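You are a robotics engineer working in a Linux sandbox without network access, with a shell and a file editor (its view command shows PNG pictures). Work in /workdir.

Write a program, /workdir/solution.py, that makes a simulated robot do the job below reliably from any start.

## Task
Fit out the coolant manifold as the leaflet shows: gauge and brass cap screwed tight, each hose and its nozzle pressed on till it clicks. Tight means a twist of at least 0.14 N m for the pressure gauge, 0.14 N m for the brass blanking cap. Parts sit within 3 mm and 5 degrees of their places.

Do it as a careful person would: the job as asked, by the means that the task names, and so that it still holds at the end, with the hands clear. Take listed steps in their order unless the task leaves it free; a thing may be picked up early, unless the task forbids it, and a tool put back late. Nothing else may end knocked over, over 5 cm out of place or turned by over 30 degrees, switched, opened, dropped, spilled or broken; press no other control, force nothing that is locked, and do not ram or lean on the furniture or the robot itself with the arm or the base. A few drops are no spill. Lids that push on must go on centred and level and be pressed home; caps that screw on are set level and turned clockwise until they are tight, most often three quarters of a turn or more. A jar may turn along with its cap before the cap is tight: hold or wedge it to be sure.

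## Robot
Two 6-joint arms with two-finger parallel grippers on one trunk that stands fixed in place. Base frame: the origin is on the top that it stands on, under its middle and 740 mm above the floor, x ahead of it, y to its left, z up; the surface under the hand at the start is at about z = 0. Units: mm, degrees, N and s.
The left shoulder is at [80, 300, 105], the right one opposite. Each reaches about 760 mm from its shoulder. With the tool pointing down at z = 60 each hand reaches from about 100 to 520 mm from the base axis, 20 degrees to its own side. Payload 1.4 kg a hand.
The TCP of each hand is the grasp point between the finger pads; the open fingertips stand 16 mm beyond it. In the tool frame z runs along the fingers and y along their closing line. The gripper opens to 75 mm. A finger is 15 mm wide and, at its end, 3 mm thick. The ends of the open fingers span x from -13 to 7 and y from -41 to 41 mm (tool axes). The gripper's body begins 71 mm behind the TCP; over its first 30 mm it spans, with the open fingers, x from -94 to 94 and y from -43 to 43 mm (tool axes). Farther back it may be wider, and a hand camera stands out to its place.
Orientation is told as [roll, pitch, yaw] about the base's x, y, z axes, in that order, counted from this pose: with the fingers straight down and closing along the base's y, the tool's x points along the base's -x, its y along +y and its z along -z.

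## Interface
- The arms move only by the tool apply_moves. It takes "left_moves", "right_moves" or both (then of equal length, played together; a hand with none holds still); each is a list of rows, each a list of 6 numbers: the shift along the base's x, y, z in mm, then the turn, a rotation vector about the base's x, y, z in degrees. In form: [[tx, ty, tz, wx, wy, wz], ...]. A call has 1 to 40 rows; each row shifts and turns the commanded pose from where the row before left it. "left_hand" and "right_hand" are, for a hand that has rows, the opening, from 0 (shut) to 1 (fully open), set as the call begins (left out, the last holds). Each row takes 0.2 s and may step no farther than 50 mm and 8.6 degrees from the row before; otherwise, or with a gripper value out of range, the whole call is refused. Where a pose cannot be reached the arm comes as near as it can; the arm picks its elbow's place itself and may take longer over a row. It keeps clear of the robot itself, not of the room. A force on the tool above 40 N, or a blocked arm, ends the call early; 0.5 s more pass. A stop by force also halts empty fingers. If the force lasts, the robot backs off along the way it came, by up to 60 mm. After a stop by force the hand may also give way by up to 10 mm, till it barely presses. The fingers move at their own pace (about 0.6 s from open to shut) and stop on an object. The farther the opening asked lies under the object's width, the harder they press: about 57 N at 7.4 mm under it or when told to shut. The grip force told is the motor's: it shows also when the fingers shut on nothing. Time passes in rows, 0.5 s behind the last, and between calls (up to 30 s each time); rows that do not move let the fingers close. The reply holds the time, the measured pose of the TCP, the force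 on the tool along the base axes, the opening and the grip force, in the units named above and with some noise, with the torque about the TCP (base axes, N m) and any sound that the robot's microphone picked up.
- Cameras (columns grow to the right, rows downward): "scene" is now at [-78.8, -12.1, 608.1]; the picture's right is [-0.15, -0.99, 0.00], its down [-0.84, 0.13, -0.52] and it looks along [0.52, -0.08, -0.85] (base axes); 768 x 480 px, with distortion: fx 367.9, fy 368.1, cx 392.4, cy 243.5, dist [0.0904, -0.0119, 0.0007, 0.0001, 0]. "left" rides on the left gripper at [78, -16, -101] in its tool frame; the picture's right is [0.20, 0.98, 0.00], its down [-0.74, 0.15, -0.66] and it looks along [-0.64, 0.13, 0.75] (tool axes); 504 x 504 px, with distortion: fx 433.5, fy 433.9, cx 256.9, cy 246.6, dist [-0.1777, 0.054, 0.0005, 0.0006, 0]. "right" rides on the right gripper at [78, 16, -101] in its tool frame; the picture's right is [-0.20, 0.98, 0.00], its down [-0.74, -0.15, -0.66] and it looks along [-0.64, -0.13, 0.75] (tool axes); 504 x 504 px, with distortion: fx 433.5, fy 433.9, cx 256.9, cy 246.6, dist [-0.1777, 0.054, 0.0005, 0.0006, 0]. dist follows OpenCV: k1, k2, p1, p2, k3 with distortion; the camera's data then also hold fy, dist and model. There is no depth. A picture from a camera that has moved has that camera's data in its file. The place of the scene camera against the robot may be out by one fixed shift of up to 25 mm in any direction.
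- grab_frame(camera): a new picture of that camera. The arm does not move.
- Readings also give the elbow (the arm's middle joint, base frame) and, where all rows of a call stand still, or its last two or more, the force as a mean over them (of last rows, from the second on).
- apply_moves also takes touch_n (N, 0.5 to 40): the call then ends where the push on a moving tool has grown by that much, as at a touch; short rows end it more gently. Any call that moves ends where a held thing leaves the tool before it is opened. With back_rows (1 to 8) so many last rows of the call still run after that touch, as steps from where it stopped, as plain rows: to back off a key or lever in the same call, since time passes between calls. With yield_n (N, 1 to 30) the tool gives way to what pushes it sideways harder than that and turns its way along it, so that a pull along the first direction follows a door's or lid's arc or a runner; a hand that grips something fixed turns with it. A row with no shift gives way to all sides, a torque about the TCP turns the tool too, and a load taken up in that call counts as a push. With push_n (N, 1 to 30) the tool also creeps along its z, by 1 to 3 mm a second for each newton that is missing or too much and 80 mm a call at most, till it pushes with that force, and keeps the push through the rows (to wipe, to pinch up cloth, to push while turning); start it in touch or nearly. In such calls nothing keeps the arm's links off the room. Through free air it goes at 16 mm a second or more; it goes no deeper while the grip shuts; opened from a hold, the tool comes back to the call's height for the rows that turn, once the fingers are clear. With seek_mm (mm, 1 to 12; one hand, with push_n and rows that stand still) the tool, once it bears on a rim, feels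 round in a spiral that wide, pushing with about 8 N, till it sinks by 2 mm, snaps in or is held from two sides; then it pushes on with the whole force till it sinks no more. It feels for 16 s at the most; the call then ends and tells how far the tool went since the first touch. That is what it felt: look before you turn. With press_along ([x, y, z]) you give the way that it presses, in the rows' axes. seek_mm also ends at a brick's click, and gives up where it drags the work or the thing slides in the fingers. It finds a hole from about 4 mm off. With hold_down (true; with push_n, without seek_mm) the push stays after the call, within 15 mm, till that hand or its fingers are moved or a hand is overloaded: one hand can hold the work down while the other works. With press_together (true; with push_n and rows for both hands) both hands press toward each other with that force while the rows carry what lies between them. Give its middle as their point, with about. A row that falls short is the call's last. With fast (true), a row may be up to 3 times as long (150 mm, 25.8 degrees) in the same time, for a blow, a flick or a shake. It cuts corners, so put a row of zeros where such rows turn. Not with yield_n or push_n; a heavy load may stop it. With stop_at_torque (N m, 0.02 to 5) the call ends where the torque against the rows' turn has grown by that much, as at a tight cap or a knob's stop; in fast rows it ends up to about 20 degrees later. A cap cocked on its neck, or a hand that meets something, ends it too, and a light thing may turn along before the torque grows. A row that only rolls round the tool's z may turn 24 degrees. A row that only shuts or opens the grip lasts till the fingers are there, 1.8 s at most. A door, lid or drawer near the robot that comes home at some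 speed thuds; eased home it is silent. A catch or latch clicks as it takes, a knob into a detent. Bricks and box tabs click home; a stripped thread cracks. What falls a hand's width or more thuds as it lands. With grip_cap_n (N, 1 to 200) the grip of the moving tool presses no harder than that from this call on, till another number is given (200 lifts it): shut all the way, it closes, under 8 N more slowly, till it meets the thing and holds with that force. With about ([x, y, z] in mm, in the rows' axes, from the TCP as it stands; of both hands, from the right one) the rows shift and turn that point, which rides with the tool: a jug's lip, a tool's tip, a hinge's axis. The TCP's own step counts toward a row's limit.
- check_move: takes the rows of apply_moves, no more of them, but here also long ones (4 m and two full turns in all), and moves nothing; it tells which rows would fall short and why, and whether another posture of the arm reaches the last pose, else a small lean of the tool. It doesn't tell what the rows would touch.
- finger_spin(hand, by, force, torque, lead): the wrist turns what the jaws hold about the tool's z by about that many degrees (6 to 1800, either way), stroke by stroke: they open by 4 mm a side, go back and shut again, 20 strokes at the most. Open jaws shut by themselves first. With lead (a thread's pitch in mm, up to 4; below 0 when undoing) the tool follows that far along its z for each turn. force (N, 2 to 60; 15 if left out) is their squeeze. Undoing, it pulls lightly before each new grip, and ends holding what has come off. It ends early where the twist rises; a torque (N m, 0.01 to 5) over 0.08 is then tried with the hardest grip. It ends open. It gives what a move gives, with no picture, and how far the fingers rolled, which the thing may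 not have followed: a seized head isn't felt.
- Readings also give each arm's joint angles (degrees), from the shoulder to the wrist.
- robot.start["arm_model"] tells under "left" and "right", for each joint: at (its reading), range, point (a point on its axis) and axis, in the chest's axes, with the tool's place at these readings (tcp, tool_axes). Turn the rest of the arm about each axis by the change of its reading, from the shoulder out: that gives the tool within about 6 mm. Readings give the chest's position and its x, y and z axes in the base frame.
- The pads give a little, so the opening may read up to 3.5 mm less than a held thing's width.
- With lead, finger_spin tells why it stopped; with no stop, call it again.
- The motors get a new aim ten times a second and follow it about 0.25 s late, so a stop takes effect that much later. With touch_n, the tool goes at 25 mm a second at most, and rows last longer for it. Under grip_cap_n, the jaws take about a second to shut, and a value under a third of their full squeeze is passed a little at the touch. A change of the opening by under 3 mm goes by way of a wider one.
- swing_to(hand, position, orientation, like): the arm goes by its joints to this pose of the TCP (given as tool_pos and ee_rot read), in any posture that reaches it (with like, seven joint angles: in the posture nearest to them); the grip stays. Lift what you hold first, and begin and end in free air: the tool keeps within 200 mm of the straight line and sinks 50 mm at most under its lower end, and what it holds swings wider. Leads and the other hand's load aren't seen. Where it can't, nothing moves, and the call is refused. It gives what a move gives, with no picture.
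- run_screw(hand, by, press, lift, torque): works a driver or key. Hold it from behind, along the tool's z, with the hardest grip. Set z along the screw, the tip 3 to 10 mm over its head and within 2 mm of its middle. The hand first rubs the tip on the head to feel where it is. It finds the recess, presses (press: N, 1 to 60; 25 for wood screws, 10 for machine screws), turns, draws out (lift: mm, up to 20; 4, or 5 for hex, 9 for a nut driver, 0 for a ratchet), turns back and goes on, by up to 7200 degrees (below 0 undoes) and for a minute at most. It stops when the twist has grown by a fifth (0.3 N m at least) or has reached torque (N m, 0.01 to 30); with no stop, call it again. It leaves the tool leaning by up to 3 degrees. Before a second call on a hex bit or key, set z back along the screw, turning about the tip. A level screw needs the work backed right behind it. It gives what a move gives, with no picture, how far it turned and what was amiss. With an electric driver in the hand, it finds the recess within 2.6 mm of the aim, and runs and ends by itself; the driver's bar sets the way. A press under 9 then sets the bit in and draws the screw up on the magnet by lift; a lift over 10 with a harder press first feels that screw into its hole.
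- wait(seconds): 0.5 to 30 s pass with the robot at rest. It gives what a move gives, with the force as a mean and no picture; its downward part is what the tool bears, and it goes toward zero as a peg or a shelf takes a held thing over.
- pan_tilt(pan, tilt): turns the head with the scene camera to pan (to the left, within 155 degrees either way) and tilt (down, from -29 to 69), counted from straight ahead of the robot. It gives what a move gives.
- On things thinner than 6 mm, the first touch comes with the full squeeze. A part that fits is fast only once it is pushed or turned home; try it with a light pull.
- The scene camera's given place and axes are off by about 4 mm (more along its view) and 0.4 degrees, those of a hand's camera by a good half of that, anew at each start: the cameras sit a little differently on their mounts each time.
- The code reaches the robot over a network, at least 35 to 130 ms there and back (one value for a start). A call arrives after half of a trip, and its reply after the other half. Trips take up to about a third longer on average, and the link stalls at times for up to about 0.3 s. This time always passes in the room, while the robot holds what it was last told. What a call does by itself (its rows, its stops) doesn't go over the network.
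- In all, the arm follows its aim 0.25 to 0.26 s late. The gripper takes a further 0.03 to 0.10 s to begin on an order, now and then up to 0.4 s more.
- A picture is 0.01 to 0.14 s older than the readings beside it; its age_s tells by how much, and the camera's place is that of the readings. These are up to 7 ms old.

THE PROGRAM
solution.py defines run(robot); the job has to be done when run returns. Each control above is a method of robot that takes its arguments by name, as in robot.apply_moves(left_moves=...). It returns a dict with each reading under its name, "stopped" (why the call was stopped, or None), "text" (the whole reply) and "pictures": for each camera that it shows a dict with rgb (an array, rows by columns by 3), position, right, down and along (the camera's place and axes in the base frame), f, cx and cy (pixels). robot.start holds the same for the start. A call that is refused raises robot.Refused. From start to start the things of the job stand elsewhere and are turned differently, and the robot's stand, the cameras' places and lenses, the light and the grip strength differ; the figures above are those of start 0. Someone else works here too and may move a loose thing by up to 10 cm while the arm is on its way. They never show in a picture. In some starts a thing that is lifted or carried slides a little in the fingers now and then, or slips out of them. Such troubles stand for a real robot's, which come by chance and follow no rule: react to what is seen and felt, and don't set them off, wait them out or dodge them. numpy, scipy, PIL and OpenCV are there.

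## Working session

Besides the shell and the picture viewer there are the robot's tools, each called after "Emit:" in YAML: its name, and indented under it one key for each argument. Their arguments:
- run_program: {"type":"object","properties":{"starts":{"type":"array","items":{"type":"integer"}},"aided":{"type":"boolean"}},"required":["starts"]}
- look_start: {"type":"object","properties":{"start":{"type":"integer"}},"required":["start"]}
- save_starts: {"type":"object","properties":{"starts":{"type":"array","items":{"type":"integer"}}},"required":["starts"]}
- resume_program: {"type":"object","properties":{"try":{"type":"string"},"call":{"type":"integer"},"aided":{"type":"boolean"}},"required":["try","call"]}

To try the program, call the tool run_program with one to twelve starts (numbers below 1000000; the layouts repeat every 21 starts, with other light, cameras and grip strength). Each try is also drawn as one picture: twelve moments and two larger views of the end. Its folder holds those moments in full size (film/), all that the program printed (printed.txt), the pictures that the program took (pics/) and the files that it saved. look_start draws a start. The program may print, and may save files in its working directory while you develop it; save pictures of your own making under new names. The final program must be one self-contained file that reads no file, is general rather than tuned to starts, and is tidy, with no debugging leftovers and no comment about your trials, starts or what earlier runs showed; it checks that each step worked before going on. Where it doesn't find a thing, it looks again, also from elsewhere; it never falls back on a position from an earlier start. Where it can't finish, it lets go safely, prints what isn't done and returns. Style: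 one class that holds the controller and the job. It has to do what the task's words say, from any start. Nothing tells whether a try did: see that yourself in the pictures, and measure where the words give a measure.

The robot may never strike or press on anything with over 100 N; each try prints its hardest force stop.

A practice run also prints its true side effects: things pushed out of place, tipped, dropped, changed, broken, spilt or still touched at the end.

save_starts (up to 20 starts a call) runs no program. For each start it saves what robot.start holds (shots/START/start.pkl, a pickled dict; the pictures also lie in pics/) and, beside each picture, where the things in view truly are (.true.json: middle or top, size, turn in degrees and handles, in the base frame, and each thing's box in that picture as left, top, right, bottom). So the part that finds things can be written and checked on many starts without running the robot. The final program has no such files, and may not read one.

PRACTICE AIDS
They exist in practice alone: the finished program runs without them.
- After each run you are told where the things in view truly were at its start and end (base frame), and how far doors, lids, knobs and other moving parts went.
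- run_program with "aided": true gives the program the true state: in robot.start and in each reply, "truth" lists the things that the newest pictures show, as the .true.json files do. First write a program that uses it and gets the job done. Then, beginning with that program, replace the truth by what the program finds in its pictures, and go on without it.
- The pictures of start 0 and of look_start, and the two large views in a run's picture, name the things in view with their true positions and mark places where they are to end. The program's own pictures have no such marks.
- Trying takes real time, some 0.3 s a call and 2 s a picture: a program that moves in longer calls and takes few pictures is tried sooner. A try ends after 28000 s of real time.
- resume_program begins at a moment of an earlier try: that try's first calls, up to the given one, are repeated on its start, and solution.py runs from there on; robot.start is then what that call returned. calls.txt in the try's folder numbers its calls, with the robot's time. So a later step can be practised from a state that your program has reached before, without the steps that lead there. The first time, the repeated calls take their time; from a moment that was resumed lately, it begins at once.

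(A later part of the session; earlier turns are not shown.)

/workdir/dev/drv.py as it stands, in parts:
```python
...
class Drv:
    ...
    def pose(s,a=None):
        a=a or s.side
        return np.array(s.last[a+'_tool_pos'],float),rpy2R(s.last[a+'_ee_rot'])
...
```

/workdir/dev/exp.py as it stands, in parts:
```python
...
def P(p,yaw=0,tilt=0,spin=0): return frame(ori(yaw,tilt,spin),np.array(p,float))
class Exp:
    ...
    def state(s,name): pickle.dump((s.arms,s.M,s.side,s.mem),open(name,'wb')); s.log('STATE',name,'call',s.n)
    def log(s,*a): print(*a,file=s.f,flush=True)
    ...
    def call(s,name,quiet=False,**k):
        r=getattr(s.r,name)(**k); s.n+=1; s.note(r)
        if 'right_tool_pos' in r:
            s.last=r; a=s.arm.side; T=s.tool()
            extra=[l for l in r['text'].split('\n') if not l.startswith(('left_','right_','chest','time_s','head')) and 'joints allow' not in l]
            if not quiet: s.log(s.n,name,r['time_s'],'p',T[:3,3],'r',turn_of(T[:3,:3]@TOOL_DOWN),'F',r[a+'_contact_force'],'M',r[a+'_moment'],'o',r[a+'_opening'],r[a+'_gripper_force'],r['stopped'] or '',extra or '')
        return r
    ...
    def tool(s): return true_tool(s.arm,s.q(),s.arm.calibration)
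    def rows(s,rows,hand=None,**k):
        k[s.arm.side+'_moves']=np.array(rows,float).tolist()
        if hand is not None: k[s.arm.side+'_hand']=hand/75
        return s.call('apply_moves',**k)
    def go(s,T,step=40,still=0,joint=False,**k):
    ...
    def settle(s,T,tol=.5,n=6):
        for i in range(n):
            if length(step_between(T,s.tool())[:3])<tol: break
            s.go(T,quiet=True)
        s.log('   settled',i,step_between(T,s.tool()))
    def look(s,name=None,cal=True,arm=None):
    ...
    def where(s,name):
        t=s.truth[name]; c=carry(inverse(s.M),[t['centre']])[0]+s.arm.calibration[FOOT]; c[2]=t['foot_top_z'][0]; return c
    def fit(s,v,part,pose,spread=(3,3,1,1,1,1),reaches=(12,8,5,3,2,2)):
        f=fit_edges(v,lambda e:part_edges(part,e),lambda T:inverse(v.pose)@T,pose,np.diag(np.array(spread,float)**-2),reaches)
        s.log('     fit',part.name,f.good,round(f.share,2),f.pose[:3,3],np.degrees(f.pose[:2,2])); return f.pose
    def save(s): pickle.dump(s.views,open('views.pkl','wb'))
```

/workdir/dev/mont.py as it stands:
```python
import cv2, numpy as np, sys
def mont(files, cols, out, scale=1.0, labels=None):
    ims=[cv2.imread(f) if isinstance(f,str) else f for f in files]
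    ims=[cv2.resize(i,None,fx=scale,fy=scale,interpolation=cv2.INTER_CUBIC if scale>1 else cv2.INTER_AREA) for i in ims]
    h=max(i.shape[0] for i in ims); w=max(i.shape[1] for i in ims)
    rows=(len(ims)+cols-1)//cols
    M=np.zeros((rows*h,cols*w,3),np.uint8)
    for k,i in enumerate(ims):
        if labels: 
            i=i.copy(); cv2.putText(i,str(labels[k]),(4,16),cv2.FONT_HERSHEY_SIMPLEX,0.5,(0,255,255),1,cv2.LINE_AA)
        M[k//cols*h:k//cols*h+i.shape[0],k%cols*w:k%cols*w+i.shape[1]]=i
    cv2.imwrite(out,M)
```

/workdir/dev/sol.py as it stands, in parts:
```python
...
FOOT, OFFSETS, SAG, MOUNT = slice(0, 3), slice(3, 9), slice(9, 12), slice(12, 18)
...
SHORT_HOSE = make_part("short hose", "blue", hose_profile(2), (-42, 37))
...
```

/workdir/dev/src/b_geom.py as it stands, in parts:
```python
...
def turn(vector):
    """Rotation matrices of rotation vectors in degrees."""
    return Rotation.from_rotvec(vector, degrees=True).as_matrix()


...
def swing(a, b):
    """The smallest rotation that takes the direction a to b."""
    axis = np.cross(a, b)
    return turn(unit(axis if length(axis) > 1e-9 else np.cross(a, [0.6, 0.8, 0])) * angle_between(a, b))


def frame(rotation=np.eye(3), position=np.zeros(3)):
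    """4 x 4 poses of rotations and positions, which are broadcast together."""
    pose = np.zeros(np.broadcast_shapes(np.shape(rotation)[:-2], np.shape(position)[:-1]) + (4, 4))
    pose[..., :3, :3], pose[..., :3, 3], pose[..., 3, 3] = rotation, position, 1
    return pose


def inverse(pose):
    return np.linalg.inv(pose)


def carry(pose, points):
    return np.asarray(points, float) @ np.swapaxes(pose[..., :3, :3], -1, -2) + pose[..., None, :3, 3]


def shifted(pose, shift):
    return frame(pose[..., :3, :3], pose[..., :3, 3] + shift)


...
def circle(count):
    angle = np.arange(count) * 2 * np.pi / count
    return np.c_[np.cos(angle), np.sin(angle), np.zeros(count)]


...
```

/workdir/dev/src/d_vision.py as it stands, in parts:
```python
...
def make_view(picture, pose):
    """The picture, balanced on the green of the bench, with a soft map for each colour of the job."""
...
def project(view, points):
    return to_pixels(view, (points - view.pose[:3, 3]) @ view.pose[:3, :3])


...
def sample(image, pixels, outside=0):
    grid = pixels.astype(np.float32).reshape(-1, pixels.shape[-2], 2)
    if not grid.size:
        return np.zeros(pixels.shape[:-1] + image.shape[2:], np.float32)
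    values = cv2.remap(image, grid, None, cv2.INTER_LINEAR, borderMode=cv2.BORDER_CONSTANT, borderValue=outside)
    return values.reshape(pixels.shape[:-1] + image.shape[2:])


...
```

View /workdir/start0/pics/000_scene.png

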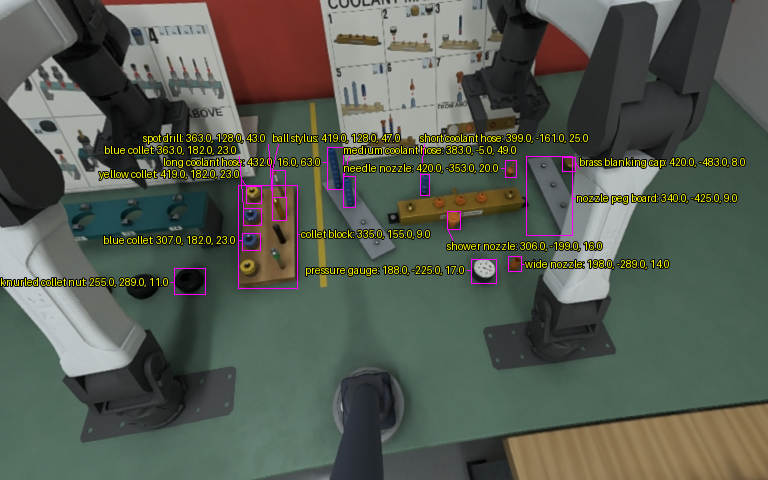

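```bash
cd /workdir; cat runs/005_start0/log.txt | cut -c1-220 | head -30; cat shots/0/pics/000_scene.true.json | python3 -c "
import json,sys
d=json.load(sys.stdin)
for t in (d if isinstance(d,list) else d.get('things',d)): print(t)" | cut -c1-260; head -12 runs/005_start0/calls.txt | cut -c1-200
```

```text
2   look 100 242 0.88 [-1.7 13.4 -3.4  0.6 -5.   0.9]
4   look 18 192 0.83 [ 0.9  0.1 -1.9  0.1 -0.3 -0. ]
6   look 15 98 0.74 [-0.3  0.4  0.  -0.1 -0.1  0.2]
8   look 10 218 0.79 [-0.6 -0.6 -1.1  0.1  0.1 -0. ]
10   look 7 215 0.82 [ 0.4  0.5 -0.4 -0.  -0.3  0.1]
[-13.4  12.2  -0.8   0.4  -0.1  -0.7  -4.2  -1.1  -0.8  -0.1   0.3   0.3   0.4  -1.8  -1.9   0.1  -0.1   0.1]
STATE s1.pkl call 10
11 apply_moves 19.1 p [-57.4  -0.5  99.8] r [  0.7 -19.9   0. ] F [0.4, 1.2, 0.6] M [0.02, -0.01, -0.01] o 75.0 0.1  
     miss [ 2.6 -0.5 -0.2  0.7  0.1  0.2]
12 wait 20.1 p [-57.9  -0.7  99.2] r [  0.7 -19.7   0.1] F [0.2, 0.1, 0.1] M [0.03, 0.08, 0.0] o 75.0 0.1  
13 wait 21.2 p [-57.9  -0.7  99.2] r [  0.7 -19.7   0.1] F [0.6, 0.3, 0.2] M [-0.01, 0.02, 0.02] o 75.0 0.2  
14 wait 22.2 p [-57.8  -0.4  98.9] r [  0.7 -19.7   0.1] F [0.0, -0.2, 0.4] M [-0.02, 0.0, 0.01] o 75.0 0.2  
15 apply_moves 23.0 p [-59.7  -0.1 100.4] r [ -0.  -20.2  -0.2] F [0.1, 0.0, 0.6] M [-0.03, -0.02, 0.02] o 75.0 0.1  
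     miss [ 0.3 -0.1  0.4 -0.  -0.2 -0.2]
16 apply_moves 23.8 p [-59.7  -0.1 100.4] r [ -0.  -20.2  -0.2] F [0.2, -0.1, 0.3] M [0.0, 0.02, 0.01] o 75.0 0.0  
     miss [ 0.3 -0.1  0.4 -0.  -0.2 -0.2]
17 apply_moves 24.5 p [-61.3   0.5 100.2] r [ -0.2 -19.8  -0. ] F [-1.3, -1.1, -1.3] M [-0.01, 0.0, 0.06] o 75.0 0.0  
     miss [-1.3  0.5  0.2 -0.2  0.2 -0.1]
18 apply_moves 25.3 p [-60.3  -0.2 100.2] r [ -0.1 -19.9  -0.1] F [0.0, 0.3, 0.9] M [0.03, 0.01, 0.01] o 75.0 0.0  
     miss [-0.3 -0.2  0.2 -0.1  0.1 -0.1]
19 apply_moves 26.0 p [-60.4  -0.1 100.2] r [ -0.2 -19.9   0.3] F [0.1, 1.2, 0.2] M [0.02, -0.01, 0.0] o 75.0 0.0  
     miss [-0.4 -0.1  0.2 -0.2  0.1  0.2]
small steps
[1. 0. 0.] [ 0.3 -0.4 -0.  -0.1 -0.   0.3]
[1. 0. 0.] [ 0.4 -0.5 -0.4 -0.2  0.1  0.2]
[1. 0. 0.] [ 0.8 -0.9 -1.2 -0.3  0.3  0.2]
[1. 0. 0.] [ 2.2 -2.  -1.  -0.5  0.3  0.2]
[1. 0. 0.] [ 3.3 -2.1 -0.9 -0.5  0.3  0.2]
[1. 0. 0.] [ 4.4 -2.6 -1.4 -0.5  0.3  0.2]
[-1. -0. -0.] [ 4.4 -2.5 -1.4 -0.5  0.3  0.3]
{'name': 'pressure gauge', 'centre': [188.0, -225.0, 17.0], 'size': [40.0, 40.0, 34.0], 'yaw': 12.0, 'tilt': 0, 'foot_top_z': [0.0, 34.0], 'box': [471, 259, 496, 283]}
{'name': 'brass blanking cap', 'centre': [420.0, -483.0, 8.0], 'size': [26.0, 26.0, 16.0], 'yaw': -177.0, 'tilt': 0, 'foot_top_z': [0.0, 16.0], 'box': [562, 157, 575, 171]}
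{'name': 'long coolant hose', 'centre': [432.0, 16.0, 63.0], 'size': [17.0, 17.0, 107.0], 'yaw': -67.0, 'tilt': 0, 'foot_top_z': [10.0, 117.0], 'box': [327, 147, 343, 189]}
{'name': 'medium coolant hose', 'centre': [383.0, -5.0, 49.0], 'size': [17.0, 17.0, 79.0], 'yaw': -67.0, 'tilt': 0, 'foot_top_z': [10.0, 89.0], 'box': [343, 176, 355, 207]}
{'name': 'short coolant hose', 'centre': [399.0, -161.0, 25.0], 'size': [17.0, 17.0, 51.0], 'yaw': 22.0, 'tilt': 0, 'foot_top_z': [0.0, 51.0], 'box': [420, 174, 429, 195]}
{'name': 'needle nozzle', 'centre': [420.0, -353.0, 20.0], 'size': [17.0, 17.0, 40.0], 'yaw': 165.0, 'tilt': 0, 'foot_top_z': [0.0, 40.0], 'box': [505, 160, 516, 177]}
{'name': 'shower nozzle', 'centre': [306.0, -199.0, 16.0], 'size': [26.0, 26.0, 32.0], 'yaw': 20.0, 'tilt': 0, 'foot_top_z': [0.0, 32.0], 'box': [447, 211, 460, 229]}
{'name': 'wide nozzle', 'centre': [198.0, -289.0, 14.0], 'size': [17.0, 17.0, 28.0], 'yaw': 86.0, 'tilt': 0, 'foot_top_z': [0.0, 28.0], 'box': [508, 256, 521, 271]}
{'name': 'yellow collet', 'centre': [419.0, 182.0, 23.0], 'size': [26.0, 26.0, 34.0], 'yaw': -90.0, 'tilt': 0, 'foot_top_z': [6.0, 40.0], 'box': [246, 186, 261, 203]}
{'name': 'blue collet', 'centre': [363.0, 182.0, 23.0], 'size': [26.0, 26.0, 34.0], 'yaw': -90.0, 'tilt': 0, 'foot_top_z': [6.0, 40.0], 'box': [243, 208, 261, 225]}
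{'name': 'blue collet', 'centre': [307.0, 182.0, 23.0], 'size': [26.0, 26.0, 34.0], 'yaw': -90.0, 'tilt': 0, 'foot_top_z': [6.0, 40.0], 'box': [242, 233, 260, 250]}
{'name': 'knurled collet nut', 'centre': [255.0, 289.0, 11.0], 'size': [42.0, 42.0, 21.0], 'yaw': -90.0, 'tilt': 0, 'foot_top_z': [0.0, 21.0], 'box': [174, 268, 205, 294]}
{'name': 'nozzle peg board', 'centre': [340.0, -425.0, 9.0], 'size': [52.0, 216.0, 17.0], 'yaw': -90.0, 'tilt': 0, 'foot_top_z': [0.0, 17.0], 'box': [526, 156, 572, 235]}
{'name': 'ball stylus', 'centre': [419.0, 128.0, 47.0], 'size': [8.0, 8.0, 81.0], 'yaw': -90.0, 'tilt': 0, 'foot_top_z': [6.0, 87.0], 'box': [272, 170, 285, 197]}
{'name': 'spot drill', 'centre': [363.0, 128.0, 43.0], 'size': [12.0, 12.0, 74.0], 'yaw': -90.0, 'tilt': 0, 'foot_top_z': [6.0, 80.0], 'box': [272, 197, 286, 220]}
{'name': 'collet block', 'centre': [335.0, 155.0, 9.0], 'size': [96.0, 212.0, 18.0], 'yaw': -90.0, 'tilt': 0, 'foot_top_z': [0.0, 18.0], 'box': [238, 185, 297, 288]}
1 2.2 s apply_moves
2 2.2 s grab_frame
3 4.7 s apply_moves
4 4.8 s grab_frame
5 10.3 s apply_moves
6 10.3 s grab_frame
7 14.6 s apply_moves
8 14.6 s grab_frame
9 17.4 s apply_moves
10 17.5 s grab_frame
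11 19.1 s apply_moves
12 20.1 s wait
```

```bash
cd /workdir; python3 - <<'E'
import re
s=open('dev/exp.py').read()
s=s.replace("""        k[s.arm.side+'_moves']=np.array(rows,float).tolist()
        if hand is not None: k[s.arm.side+'_hand']=hand/75
        return s.call('apply_moves',**k)""","""        rows=np.array(rows,float).tolist()
        if hand is not None: k[s.arm.side+'_hand']=hand/75
        for i in range(0,len(rows),40):
            k[s.arm.side+'_moves']=rows[i:i+40]; r=s.call('apply_moves',**k)
            if r['stopped']: break
        return r""")
open('dev/exp.py','w').write(s)
E
cat > solution.py <<'E'
import sys; sys.path.insert(0,'/workdir/dev')
from exp import *
def run(robot):
    e=Exp(robot,'/workdir/runs/005_start0/s1.pkl')
    e.go(P([-70,60,130],0,0),joint=True)
    R=e.arm; e.arm=e.arms['left']; e.arm.calibration[FOOT]=R.calibration[FOOT]
    e.go(P([-80,330,230],-60,40),joint=True);
    e.go(P([-100,250,190],-60,25),joint=True,still=3); e.look()
    e.go(P([-90,230,170],-55,25),joint=True,still=3); e.look()
    e.go(P([-100,240,190],-70,45),joint=True,still=3); e.look('h0')
    Lf=e.arm; e.arm=R
    for i,(T,o) in enumerate(((P([-70,60,130],20,0),75),(P([-70,60,130],20,0),25),(P([-70,60,130],65,0),25),(P([-70,60,130],110,0),25),(P([-70,60,130],110,0),75),(P([-70,60,130],-25,0),25),(P([-70,60,130],-70,0),25),(P([-70,60,130],-70,0),0))):
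        e.go(T,joint=True,hand=o,still=5); e.look(f'own{i}'); e.look(f'h{i+1}',arm=Lf); e.save()
E
```

```text
(no output)
```

Emit:
resume_program:
  try: "005_start0"
  call: 10
  aided: true

```text
start 0: the program ran to its end; ended at 61 s after 32 calls; force stops 0; side effects: none; picture: runs/006_start0/film.png
truly, at the start (base frame, mm): pressure gauge middle [188.0, -225.0, 17.0], turned 12.0 degrees; brass blanking cap middle [420.0, -483.0, 8.0], turned -177.0 degrees; long coolant hose middle [432.0, 16.0, 63.0], turned -67.0 degrees; medium coolant hose middle [383.0, -5.0, 49.0], turned -67.0 degrees; short coolant hose middle [399.0, -161.0, 25.0], turned 22.0 degrees; needle nozzle middle [420.0, -353.0, 20.0], turned 165.0 degrees; shower nozzle middle [306.0, -199.0, 16.0], turned 20.0 degrees; wide nozzle middle [198.0, -289.0, 14.0], turned 86.0 degrees; yellow collet middle [419.0, 182.0, 23.0], turned -90.0 degrees; blue collet middle [363.0, 182.0, 23.0], turned -90.0 degrees; blue collet middle [307.0, 182.0, 23.0], turned -90.0 degrees; knurled collet nut middle [255.0, 289.0, 11.0], turned -90.0 degrees; nozzle peg board middle [340.0, -425.0, 9.0], turned -90.0 degrees; ball stylus middle [419.0, 128.0, 47.0], turned -90.0 degrees; spot drill middle [363.0, 128.0, 43.0], turned -90.0 degrees; collet block middle [335.0, 155.0, 9.0], turned -90.0 degrees
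truly, at the end (base frame, mm): pressure gauge middle [188.0, -225.0, 17.0], turned 12.0 degrees; brass blanking cap middle [420.0, -483.0, 8.0], turned -177.0 degrees; medium coolant hose middle [383.0, -5.0, 49.0], turned -67.0 degrees; short coolant hose middle [399.0, -161.0, 25.0], turned 22.0 degrees; needle nozzle middle [420.0, -353.0, 20.0], turned 165.0 degrees; shower nozzle middle [306.0, -199.0, 16.0], turned 20.0 degrees; wide nozzle middle [198.0, -289.0, 14.0], turned 86.0 degrees; edge finder middle [251.0, 128.0, 45.0], turned -90.0 degrees; engraving point middle [307.0, 128.0, 42.0], turned -90.0 degrees; hose peg board middle [358.0, -15.0, 9.0], turned -67.0 degrees; spot drill middle [363.0, 128.0, 43.0], turned -90.0 degrees; yellow collet middle [251.0, 182.0, 23.0], turned -90.0 degrees; blue collet middle [307.0, 182.0, 23.0], turned -90.0 degrees; collet block middle [335.0, 155.0, 9.0], turned -90.0 degrees; blue collet middle [363.0, 182.0, 23.0], turned -90.0 degrees; yellow collet middle [419.0, 182.0, 23.0], turned -90.0 degrees
```

```bash
cd /workdir; cut -c1-170 runs/006_start0/log.txt | grep -v apply_moves | head -40; cat > dev/h1.py <<'E'
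import sys; sys.path.insert(0,'/workdir/dev')
from exp import *
from mont import mont
V=pickle.load(open('/workdir/runs/006_start0/views.pkl','rb'))
ims=[]
for k in ('h1','h2','h4','h5','h7','h8'):
    d=V[k]; v=make_view(d['p'],d['pose']); T=d['other']['right']
    S=2; im=cv2.resize((np.clip(v.rgb/160,0,1)**.6*255).astype(np.uint8)[...,::-1],None,fx=S,fy=S,interpolation=cv2.INTER_CUBIC).copy()
    def line(a,b,c):
        p=project(v,carry(T,[a,b]))*S+.5; cv2.line(im,tuple(p[0].round().astype(int)),tuple(p[1].round().astype(int)),c,1,cv2.LINE_AA)
    o=d['opening']/2
    for s in (1,-1):
        line([-13,s*o,16],[7,s*o,16],(0,0,255)); line([0,s*o,16],[0,s*o,-71],(0,255,255))
        line([-94,s*43,-71],[94,s*43,-71],(255,255,0)); line([s*94,43,-71],[s*94,-43,-71],(255,255,0))
    ims.append(cv2.rotate(im,cv2.ROTATE_180))
mont(ims,3,'/workdir/tmp/a.png',.62)
E
python3 dev/h1.py
```

```text
     miss [ 3.2 -0.3 -1.9  0.5  0.2 -0.2]
     miss [ 1.4 -1.  -0.9  0.2  0.1  0.4]
     miss [-1.4  1.1  0.6 -0.6 -0.1 -0.5]
4   look 100 140 0.51 [ 9.5 -3.1 -0.1 -1.3  2.3  2.4]
     miss [ 0.1  0.7  3.3  0.1 -0.  -0.2]
6   look 16 120 0.43 [ 1.   0.2 -0.4  0.1  0.2 -0. ]
     miss [-0.4 -2.  -2.8  0.5  0.2  0.5]
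8   look 15 150 0.55 [ 1.2  0.3  1.4  0.1  0.3 -0.6]
     miss [-1.5 -1.4  0.4  0.1 -0.1 -0.2]
10   look 6 191 0.79 [ 0.  -0.1  0.1 -0.1 -0.  -0.1]
11   look 10 161 0.59 [ 0.4 -0.1  0.6  0.2  0.  -0.3]
     miss [-0.  -0.2 -0.5 -0.1  0.  -0.1]
13   look 6 158 0.65 [ 0.1 -0.1  0.  -0.1 -0.  -0. ]
14   look 9 155 0.57 [ 0.1  0.1  0.3  0.1 -0.  -0.2]
     miss [ 0.1  0.1 -0.9 -0.1 -0.  -0.1]
16   look 7 137 0.72 [-0.3 -0.4 -0.2 -0.1  0.2 -0. ]
17   look 8 155 0.57 [ 0.1  0.   0.2  0.1 -0.  -0.2]
     miss [ 0.4 -0.1  2.   0.2  0.  -0.1]
19   look 9 78 0.88 [-0.8 -0.6 -0.3 -0.1  0.2 -0.1]
20   look 8 151 0.55 [ 0.1  0.1  0.1  0.1 -0.1 -0.2]
     miss [-0.6  0.2  1.   0.1  0.1  0.3]
22   look 7 77 0.88 [-0.3 -0.2 -0.1 -0.1  0.1 -0. ]
23   look 7 153 0.56 [-0.   0.   0.1  0.1 -0.1 -0.1]
     miss [-1.7  0.4 -1.5  0.1  0.4  0.4]
25   look 6 135 0.49 [-0.3  0.5 -0.  -0.1  0.1  0.2]
26   look 7 152 0.55 [ 0.   0.1  0.1  0.1 -0.1 -0.1]
     miss [ 2.9  0.2 -0.3 -0.1 -0.1  0.1]
28   look 7 145 0.55 [-0.3  0.3  0.1 -0.1 -0.   0.1]
29   look 7 151 0.55 [ 0.1  0.   0.1  0.1 -0.1 -0.1]
     miss [-0.6 -0.8  0.1 -0.1 -0.1 -0.2]
31   look 6 167 0.63 [-0.1 -0.2  0.1 -0.1 -0.1 -0. ]
32   look 7 150 0.55 [ 0.   0.   0.1  0.1 -0.1 -0.1]
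```

View /workdir/tmp/a.png

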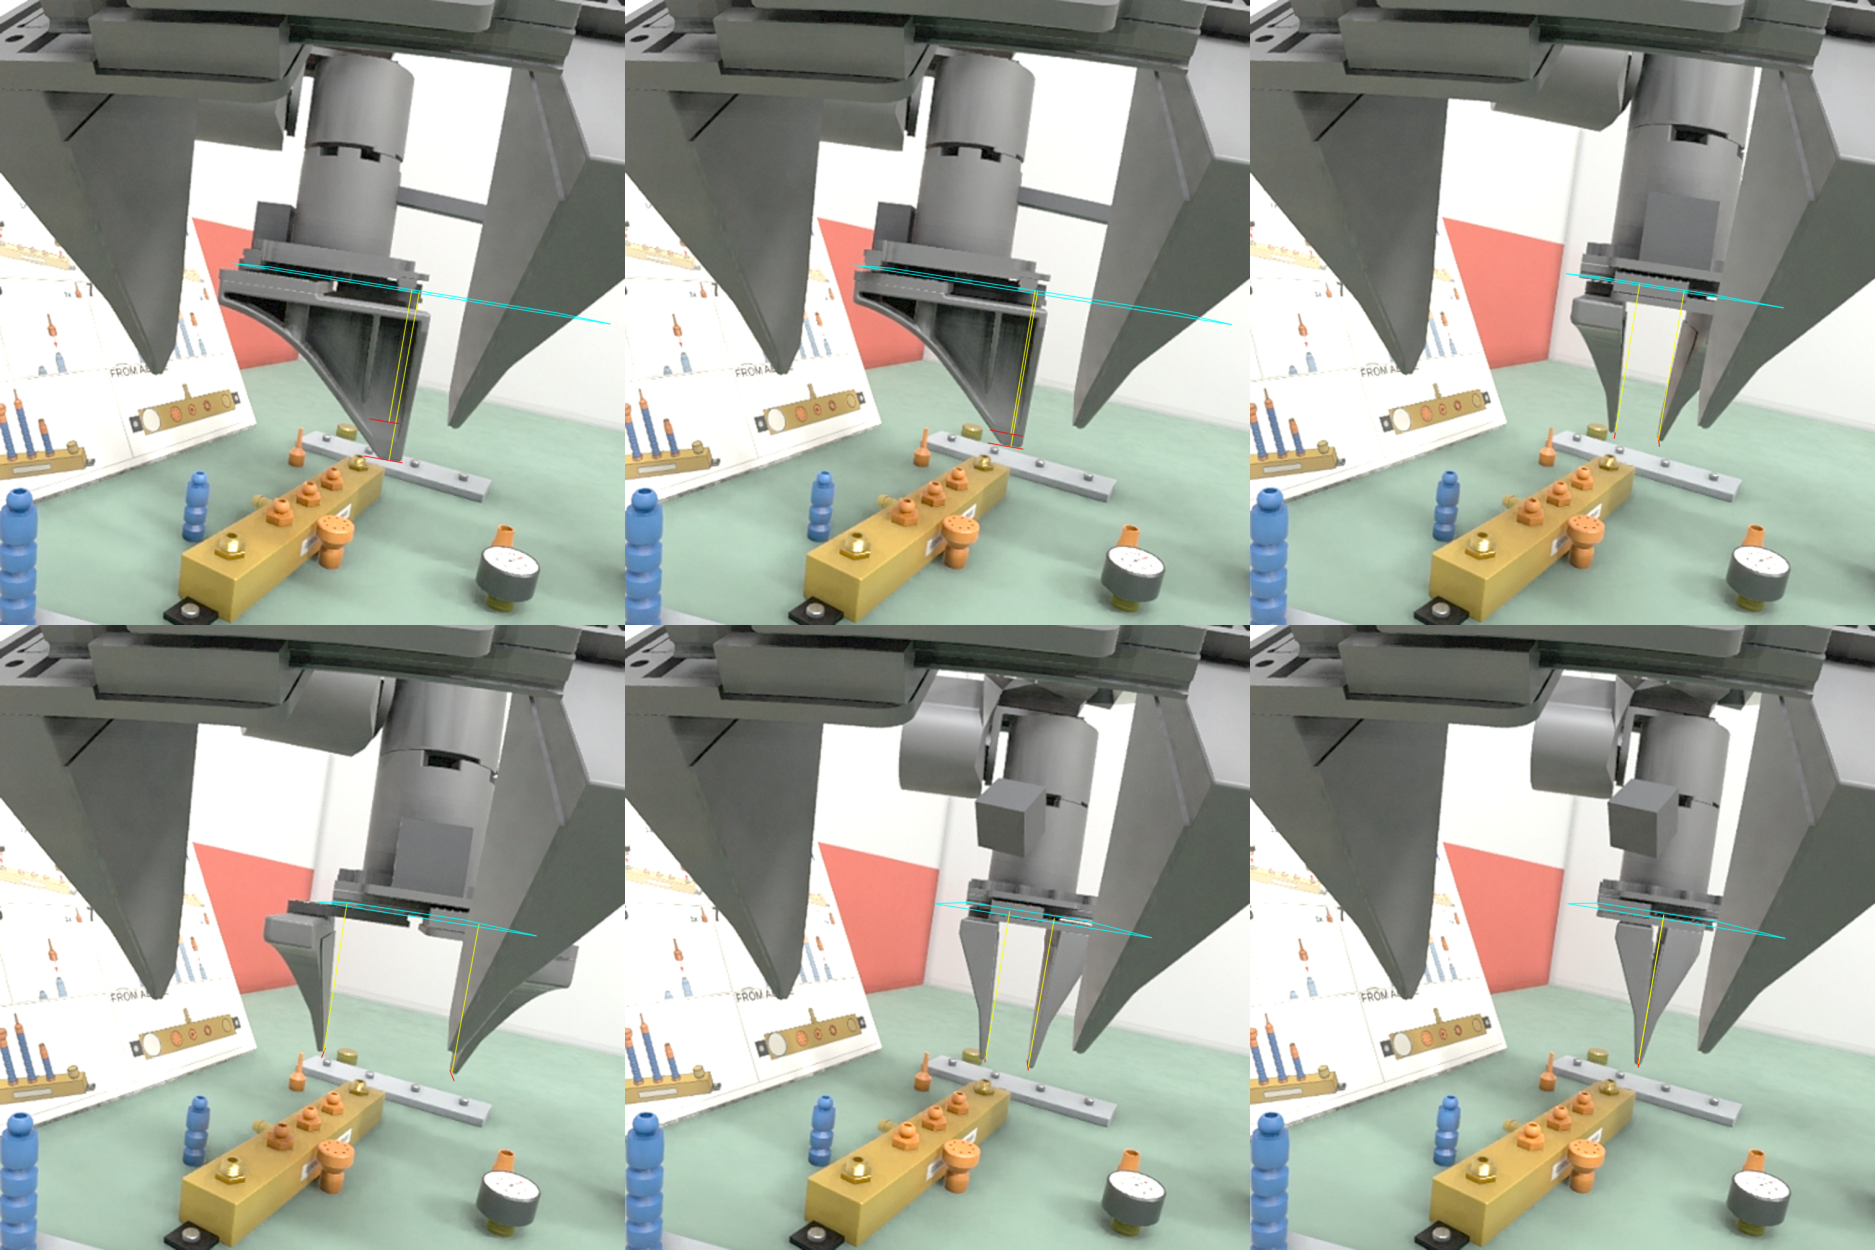

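```bash
cd /workdir; cat > dev/h2.py <<'E'
import sys; sys.path.insert(0,'/workdir/dev')
from exp import *
from mont import mont
V=pickle.load(open('/workdir/runs/006_start0/views.pkl','rb'))
ims=[]
S=4
for k,ax,off,lo,hi in (('h2',0,None,-110,50),('h7',1,8,-50,50),('h5',1,-90,-70,50)):
    d=V[k]; v=make_view(d['p'],d['pose']); T=d['other']['right']; eye=carry(inverse(T),[v.pose[:3,3]])[0]; print(k,eye,d['opening'])
    u,z=np.meshgrid(np.arange(lo,hi,1/S),np.arange(-190,25,1/S)); pts=np.zeros(u.shape+(3,)); pts[...,ax]=u; pts[...,2]=z
    pts[...,1-ax]=np.sign(eye[1])*d['opening']/2 if off is None else off
    im=sample(v.rgb,project(v,carry(T,pts))); im=(np.clip(im/160,0,1)**.6*255).astype(np.uint8)[...,::-1].copy()
    for a in range(lo,hi,10):
        for b in range(-190,25,10): cv2.circle(im,((a-lo)*S,(b+190)*S),1,(0,0,255) if a and b else (255,0,0),-1)
        if a%20==0: cv2.putText(im,str(a),((a-lo)*S-10,14),0,.4,(0,0,255))
    for b in range(-180,25,20): cv2.putText(im,str(b),(0,(b+190)*S+4),0,.4,(0,0,255))
    ims.append(im)
cv2.imwrite('/workdir/tmp/a.png',np.hstack(ims))
E
python3 dev/h2.py
```

```text
h2 [-15.6 304.6 -76.7] 25.3
h7 [305.2  14.3 -76.3] 25.1
h5 [-304.4  -18.2  -74.2] 74.7
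```

View /workdir/tmp/a.png

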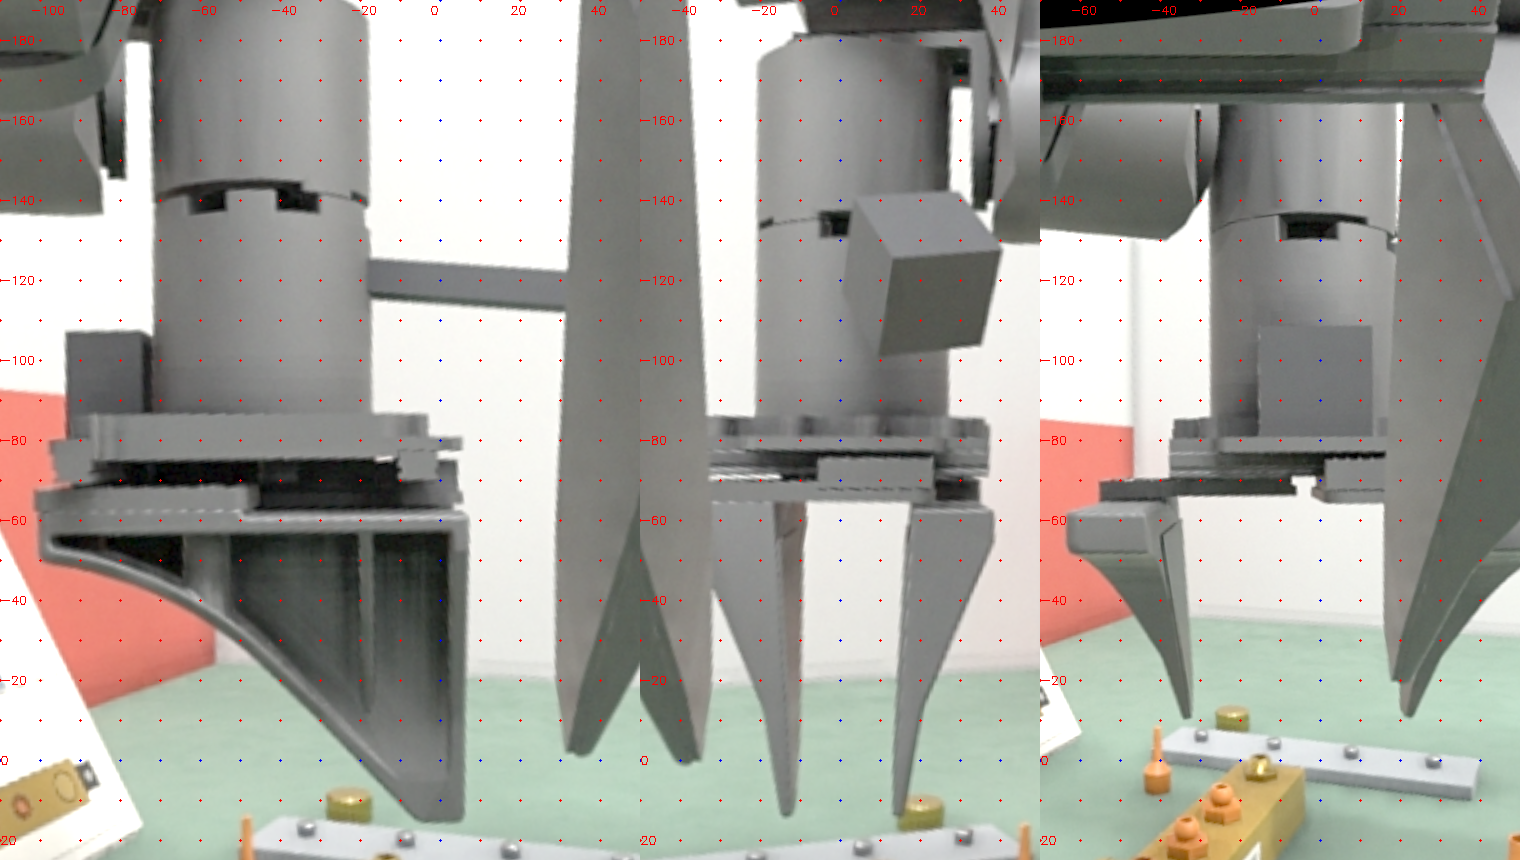

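```bash
cd /workdir; cat > solution.py <<'E'
import sys; sys.path.insert(0,'/workdir/dev')
from exp import *
def run(robot):
    e=Exp(robot,'/workdir/runs/005_start0/s1.pkl')
    e.go(P([-20,0,130],10,15),joint=True,still=3); e.look()
    p=e.where('short coolant hose'); e.log(p)
    G=P(p+[0,0,30],10,25)
    e.go(shifted(G,[0,0,70]),joint=True,still=3,hand=45); v=e.look('a'); F=e.fit(v,SHORT_HOSE,frame(position=p))
    e.go(shifted(G,[0,0,30]),still=3); v=e.look('b'); F=e.fit(v,SHORT_HOSE,frame(position=p))
    e.go(G); e.settle(G); v=e.look('c'); F=e.fit(v,SHORT_HOSE,frame(position=p))
    e.rows([np.zeros(6)],hand=0); e.rows([np.zeros(6)]*2); v=e.look('d'); F=e.fit(v,SHORT_HOSE,frame(position=p))
    H=inverse(v.tool)@F
    e.go(shifted(G,[0,0,65]),still=3); v=e.look('e'); F=e.fit(v,SHORT_HOSE,v.tool@H); H=inverse(v.tool)@F; e.log(H)
    T=frame(position=[0,-42,52])@frame(turn(swing(F[:3,2],Z)@np.zeros(3)))@frame(swing(F[:3,2],Z)@F[:3,:3])@inverse(H)
    e.go(shifted(T,[0,0,10])); e.go(T);e.settle(T); v=e.look('f'); F=e.fit(v,SHORT_HOSE,v.tool@H)
    e.mem['H']=H; e.mem['T']=T; e.save(); e.state('s2.pkl')
    e.rows([[0,0,-2,0,0,0]]*10,touch_n=4); v=e.look('g'); F=e.fit(v,SHORT_HOSE,v.tool@H)
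    e.rows([np.zeros(6)]*10,push_n=10,press_along=[0,0,-1]); v=e.look('h'); F=e.fit(v,SHORT_HOSE,v.tool@H)
    e.rows([np.zeros(6)]*10,push_n=20,press_along=[0,0,-1]); v=e.look('i'); F=e.fit(v,SHORT_HOSE,v.tool@H)
    e.rows([np.zeros(6)]*10,push_n=30,press_along=[0,0,-1]); v=e.look('j'); F=e.fit(v,SHORT_HOSE,v.tool@H)
    e.save()
    for i in range(5): e.rows([[0,0,2,0,0,0]])
    e.look('k')
    e.rows([np.zeros(6)],hand=40); e.go(shifted(T,[-20,0,60])); e.look('l'); e.save()
E
cat > dev/show.py <<'E'
import sys; sys.path.insert(0,'/workdir/dev')
from exp import *
from mont import mont
def show(run,keys,cols=4,scale=1,crop=None,out='/workdir/tmp/a.png'):
    V=pickle.load(open(f'/workdir/runs/{run}/views.pkl','rb')); ims=[]
    keys=keys or list(V)
    for k in keys:
        d=V[k]; v=make_view(d['p'],d['pose']); im=(np.clip(v.rgb/220,0,1)**.8*255).astype(np.uint8)[::-1,::-1,::-1]
        if crop: im=im[crop[1]:crop[3],crop[0]:crop[2]]
        ims.append(im.copy())
    mont(ims,cols,out,scale,keys)
if __name__=='__main__':
    a=sys.argv; show(a[1],a[2].split(',') if a[2]!='-' else None,int(a[3]),float(a[4]),eval(a[5]) if len(a)>5 else None)
E
```

```text
(no output)
```

Emit:
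resume_program:
  try: "005_start0"
  call: 10
  aided: true

```text
start 0: the program ran to its end; ended at 57 s after 45 calls; force stops 0; side effects: none; picture: runs/007_start0/film.png
truly, at the start (base frame, mm): pressure gauge middle [188.0, -225.0, 17.0], turned 12.0 degrees; brass blanking cap middle [420.0, -483.0, 8.0], turned -177.0 degrees; long coolant hose middle [432.0, 16.0, 63.0], turned -67.0 degrees; medium coolant hose middle [383.0, -5.0, 49.0], turned -67.0 degrees; short coolant hose middle [399.0, -161.0, 25.0], turned 22.0 degrees; needle nozzle middle [420.0, -353.0, 20.0], turned 165.0 degrees; shower nozzle middle [306.0, -199.0, 16.0], turned 20.0 degrees; wide nozzle middle [198.0, -289.0, 14.0], turned 86.0 degrees; yellow collet middle [419.0, 182.0, 23.0], turned -90.0 degrees; blue collet middle [363.0, 182.0, 23.0], turned -90.0 degrees; blue collet middle [307.0, 182.0, 23.0], turned -90.0 degrees; knurled collet nut middle [255.0, 289.0, 11.0], turned -90.0 degrees; nozzle peg board middle [340.0, -425.0, 9.0], turned -90.0 degrees; ball stylus middle [419.0, 128.0, 47.0], turned -90.0 degrees; spot drill middle [363.0, 128.0, 43.0], turned -90.0 degrees; collet block middle [335.0, 155.0, 9.0], turned -90.0 degrees
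truly, at the end (base frame, mm): pressure gauge middle [188.0, -225.0, 17.0], turned 12.0 degrees; brass blanking cap middle [420.0, -483.0, 8.0], turned -177.0 degrees; long coolant hose middle [432.0, 16.0, 63.0], turned -67.0 degrees; medium coolant hose middle [383.0, -5.0, 49.0], turned -67.0 degrees; short coolant hose middle [412.0, -112.0, 9.0], turned 105.0 degrees; needle nozzle middle [420.0, -353.0, 20.0], turned 165.0 degrees; shower nozzle middle [306.0, -199.0, 16.0], turned 20.0 degrees; wide nozzle middle [198.0, -289.0, 14.0], turned 86.0 degrees; yellow collet middle [419.0, 182.0, 23.0], turned -90.0 degrees; blue collet middle [363.0, 182.0, 23.0], turned -90.0 degrees; blue collet middle [307.0, 182.0, 23.0], turned -90.0 degrees; knurled collet nut middle [255.0, 289.0, 11.0], turned -90.0 degrees; ball stylus middle [419.0, 128.0, 47.0], turned -90.0 degrees; spot drill middle [363.0, 128.0, 43.0], turned -90.0 degrees; knurled collet nut middle [255.0, 363.0, 11.0], turned -90.0 degrees; collet block middle [335.0, 155.0, 9.0], turned -90.0 degrees
```

```bash
cd /workdir; cut -c1-260 runs/007_start0/log.txt | head -60; python3 dev/show.py 007_start0 a,b,c,d 4 .8
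```

```text
1 apply_moves 20.2 p [-19.2   0.6 129.5] r [  2.  -14.7  10. ] F [0.6, 0.3, -0.4] M [0.01, 0.01, 0.02] o 75.0 0.1  
     miss [ 0.8  0.6 -0.5  0.6  0.3  0.2]
2   look 6 243 0.89 [-0.6  0.1  0.2 -0.   0.1 -0. ]
[39.6 59.6  0. ]
3 apply_moves 22.6 p [36.9 57.2 99.6] r [  2.3 -24.5   9.9] F [-0.9, -0.2, -0.1] M [-0.02, -0.01, 0.01] o 45.1 0.1  
     miss [-2.8 -2.4 -0.4  0.   0.4  0.1]
4   look 7 56 0.86 [-0.7 -0.6 -0.2 -0.2  0.1 -0. ]
     fit short hose 14 0.12 [42.8 60.3  0.4] [ 0.3 -0. ]
5 apply_moves 24.1 p [40.1 62.1 61. ] r [  2.  -25.5   9.7] F [0.0, 0.4, -0.1] M [0.03, -0.01, -0.02] o 45.1 0.1  
     miss [ 0.5  2.5  1.  -0.1 -0.6 -0.2]
6   look 7 78 0.81 [-1.2 -1.1  0.  -0.2  0.  -0.1]
     fit short hose 17 0.14 [44.  59.9  1.1] [0.3 0.1]
7 apply_moves 25.0 p [40.3 62.  30.2] r [  2.2 -25.1   9.8] F [0.4, 0.3, 0.6] M [-0.01, 0.08, 0.0] o 45.1 0.2  
     miss [ 0.6  2.4  0.2 -0.  -0.1 -0.1]
   settled 5 [ 0.7 -0.5  0.9  0.1 -0.  -0.1]
14   look 6 66 0.67 [-0.6  0.5 -0.  -0.   0.1  0.2]
     fit short hose 19 0.15 [41.  57.2  0.4] [ 0.  -0.3]
15 apply_moves 30.8 p [39.8 59.  30.6] r [  2.2 -25.    9.8] F [0.4, 0.8, -0.2] M [-0.02, -0.01, -0.02] o 0.1 40.9  
16 apply_moves 31.8 p [39.9 59.  30.6] r [  2.2 -25.    9.8] F [0.3, -0.2, 0.0] M [-0.01, 0.01, 0.0] o 0.1 40.9  
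17   look 6 67 0.66 [-0.4  0.4 -0.  -0.1  0.   0.1]
     fit short hose 0 0.0 [39.6 59.6  0. ] [0. 0.]
18 apply_moves 33.5 p [40.4 59.3 91.4] r [  2.2 -24.9   9.8] F [0.0, -0.7, 0.0] M [-0.04, -0.02, -0.01] o 0.1 41.0  
     miss [ 0.7 -0.3 -3.6  0.   0.   0. ]
19   look 6 60 0.87 [-0.2  0.2  0.  -0.   0.1  0.1]
     fit short hose 0 0.0 [40.6 59.3 61. ] [-0.  -0.1]
[[-0.9 -0.2 -0.4 12.4]
 [-0.2  1.   0.   0.3]
 [ 0.4  0.1 -0.9 27.4]
 [ 0.   0.   0.   1. ]]
20 apply_moves 34.8 p [  0.8 -42.   96.1] r [  2.  -25.6   9.4] F [1.3, 1.0, 1.4] M [-0.01, -0.01, -0.04] o 0.1 41.1  
     miss [ 1.1  0.3  4.  -0.1 -0.6 -0.5]
21 apply_moves 35.5 p [ -2.4 -40.7  85.1] r [  2.5 -24.9  10.1] F [2.0, 0.2, 0.7] M [-0.02, 0.02, -0.02] o 0.1 41.3  
     miss [-2.1  1.7  3.   0.2  0.   0.3]
   settled 5 [-0.1 -0.1 -0.8 -0.1  0.1  0.2]
28   look 6 159 0.77 [-0.   0.1 -0.   0.1  0.  -0. ]
     fit short hose 0 0.0 [ -0.6 -42.1  50.8] [ 0.1 -0. ]
STATE s2.pkl call 28
29 apply_moves 42.9 p [  0.8 -42.   65.3] r [  2.2 -25.2  10.1] F [-0.1, -0.3, 0.4] M [-0.04, 0.06, -0.03] o 0.1 40.6  
30   look 6 160 0.74 [-0.1 -0.   0.   0.1  0.  -0. ]
     fit short hose 0 0.0 [  1.  -41.9  35. ] [-0.3 -0.1]
31 apply_moves 45.5 p [  1.1 -42.2  60.5] r [  2.2 -25.5  10.1] F [-2.2, -0.2, 10.4] M [0.02, 0.04, 0.02] o 0.1 41.0  
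32   look 6 153 0.73 [-0.2  0.1  0.2  0.1  0.   0. ]
     fit short hose 0 0.0 [  1.4 -41.9  30.3] [-0.6 -0.1]
33 apply_moves 48.2 p [  0.9 -42.2  60.5] r [  2.2 -26.5  10.1] F [-6.6, -2.1, 19.5] M [-0.02, 0.05, 0.01] o 0.1 41.1  
34   look 6 152 0.72 [-0.2  0.1  0.3  0.1 -0.1  0. ]
     fit short hose 0 0.0 [  1.6 -41.8  30.2] [-1.6 -0.2]
35 apply_moves 50.9 p [  0.1 -42.   57.7] r [  2.2 -26.8  10. ] F [-11.1, -1.3, 30.1] M [-0.02, 0.04, 0.02] o 0.1 40.8  
36   look 5 14 0.07 [-0.2  0.1 -0.   0.1  0.   0. ]
     fit short hose 0 0.0 [  1.5 -41.8  27.2] [-1.9 -0.2]
37 apply_moves 51.7 p [ -0.  -41.9  57.7] r [  2.2 -26.8  10. ] F [-9.7, -2.2, 27.7] M [-0.02, 0.0, 0.03] o 0.1 40.9  
38 apply_moves 52.5 p [ -0.  -41.8  57.8] r [  2.2 -26.8  10. ] F [-10.1, -2.2, 25.4] M [0.06, 0.04, 0.01] o 0.1 40.9  
39 apply_moves 53.3 p [ -0.  -41.9  57.9] r [  2.2 -26.8  10. ] F [-9.8, -1.1, 22.4] M [-0.04, 0.0, 0.02] o 0.1 40.9  
40 apply_moves 54.0 p [ -0.  -42.2  57.9] r [  2.2 -26.8  10. ] F [-9.1, -2.8, 20.4] M [-0.04, 0.0, 0.03] o 0.1 40.9  
41 apply_moves 54.8 p [ -0.1 -42.   57.9] r [  2.2 -26.8  10. ] F [-9.6, -1.4, 19.3] M [0.0, 0.04, 0.03] o 0.1 41.1  
42   look 5 11 0.05 [-0.3  0.  -0.   0.1  0.1  0. ]
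43 apply_moves 55.8 p [  2.9 -56.7  59.4] r [ -1.8 -27.3   9.4] F [-8.8, -5.8, 20.1] M [0.3, 0.06, 0.15] o 39.7 0.0  
44 apply_moves 57.0 p [-23.7 -31.  111.1] r [  5.8 -22.8  10.4] F [-0.7, 0.0, -2.0] M [-0.02, -0.05, 0.02] o 40.2 0.1  
     miss [ -3.4  11.3 -31.    3.1   2.3   1.4]
45   look 6 191 0.8 [ 0.  -0.1 -0.1 -0.   0.  -0.1]
```

View /workdir/tmp/a.png

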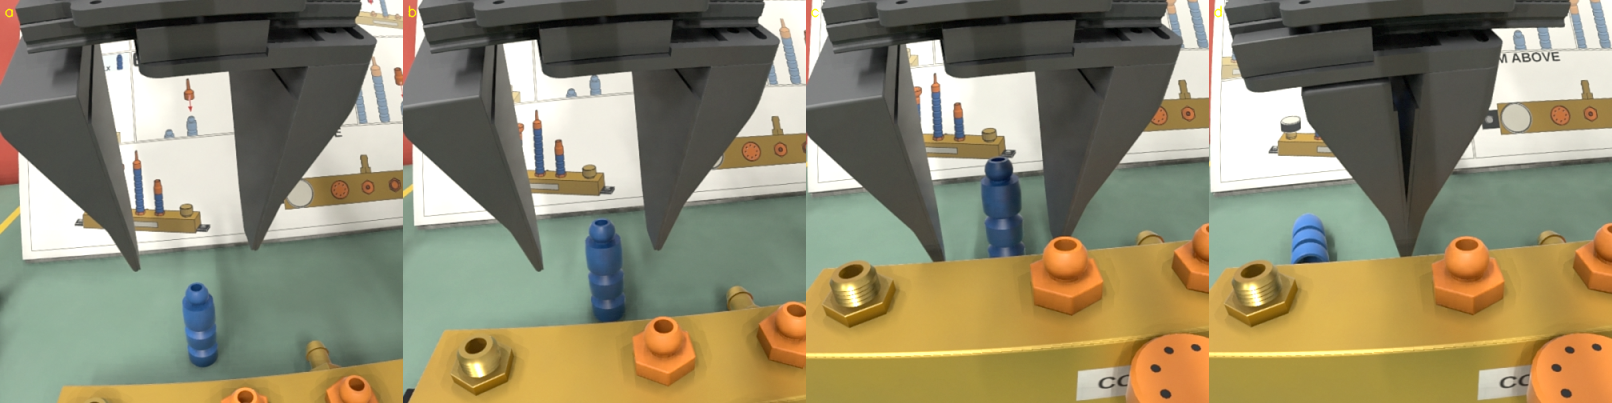

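```bash
cd /workdir; sed -n 22,27p runs/007_start0/calls.txt; cat > solution.py <<'E'
import sys; sys.path.insert(0,'/workdir/dev')
from exp import *
def run(robot):
    e=Exp(robot,'/workdir/runs/007_start0/s2.pkl')
    for o in (36,30,26,22,18,14,10,0):
        e.rows([np.zeros(6)]*2,hand=o); e.look(str(o))
    e.rows([[0,0,20,0,0,0]]*2);e.look('up')
    e.save()
E
```

```text
22 28.8 s apply_moves
23 29.6 s apply_moves
24 29.6 s grab_frame
25 30.8 s apply_moves
26 31.8 s apply_moves
27 31.9 s grab_frame
```

Emit:
resume_program:
  try: "007_start0"
  call: 24
  aided: true

```text
start 0: the program ran to its end; ended at 40 s after 18 calls; force stops 0; side effects: none; picture: runs/008_start0/film.png
truly, at the start (base frame, mm): pressure gauge middle [188.0, -225.0, 17.0], turned 12.0 degrees; brass blanking cap middle [420.0, -483.0, 8.0], turned -177.0 degrees; long coolant hose middle [432.0, 16.0, 63.0], turned -67.0 degrees; medium coolant hose middle [383.0, -5.0, 49.0], turned -67.0 degrees; short coolant hose middle [399.0, -161.0, 25.0], turned 22.0 degrees; needle nozzle middle [420.0, -353.0, 20.0], turned 165.0 degrees; shower nozzle middle [306.0, -199.0, 16.0], turned 20.0 degrees; wide nozzle middle [198.0, -289.0, 14.0], turned 86.0 degrees; yellow collet middle [419.0, 182.0, 23.0], turned -90.0 degrees; blue collet middle [363.0, 182.0, 23.0], turned -90.0 degrees; blue collet middle [307.0, 182.0, 23.0], turned -90.0 degrees; knurled collet nut middle [255.0, 289.0, 11.0], turned -90.0 degrees; nozzle peg board middle [340.0, -425.0, 9.0], turned -90.0 degrees; ball stylus middle [419.0, 128.0, 47.0], turned -90.0 degrees; spot drill middle [363.0, 128.0, 43.0], turned -90.0 degrees; collet block middle [335.0, 155.0, 9.0],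 turned -90.0 degrees
truly, at the end (base frame, mm): pressure gauge middle [188.0, -225.0, 17.0], turned 12.0 degrees; brass blanking cap middle [420.0, -483.0, 8.0], turned -177.0 degrees; long coolant hose middle [432.0, 16.0, 63.0], turned -67.0 degrees; medium coolant hose middle [383.0, -5.0, 49.0], turned -67.0 degrees; short coolant hose middle [421.0, -162.0, 9.0], turned 100.0 degrees; needle nozzle middle [420.0, -353.0, 20.0], turned 165.0 degrees; shower nozzle middle [306.0, -199.0, 16.0], turned 20.0 degrees; wide nozzle middle [198.0, -289.0, 14.0], turned 86.0 degrees; yellow collet middle [419.0, 182.0, 23.0], turned -90.0 degrees; blue collet middle [363.0, 182.0, 23.0], turned -90.0 degrees; hose peg board middle [358.0, -15.0, 9.0], turned -67.0 degrees; blue collet middle [307.0, 182.0, 23.0], turned -90.0 degrees; knurled collet nut middle [255.0, 289.0, 11.0], turned -90.0 degrees; ball stylus middle [419.0, 128.0, 47.0], turned -90.0 degrees; spot drill middle [363.0, 128.0, 43.0], turned -90.0 degrees; collet block middle [335.0, 155.0, 9.0], turned -90.0 degrees
```

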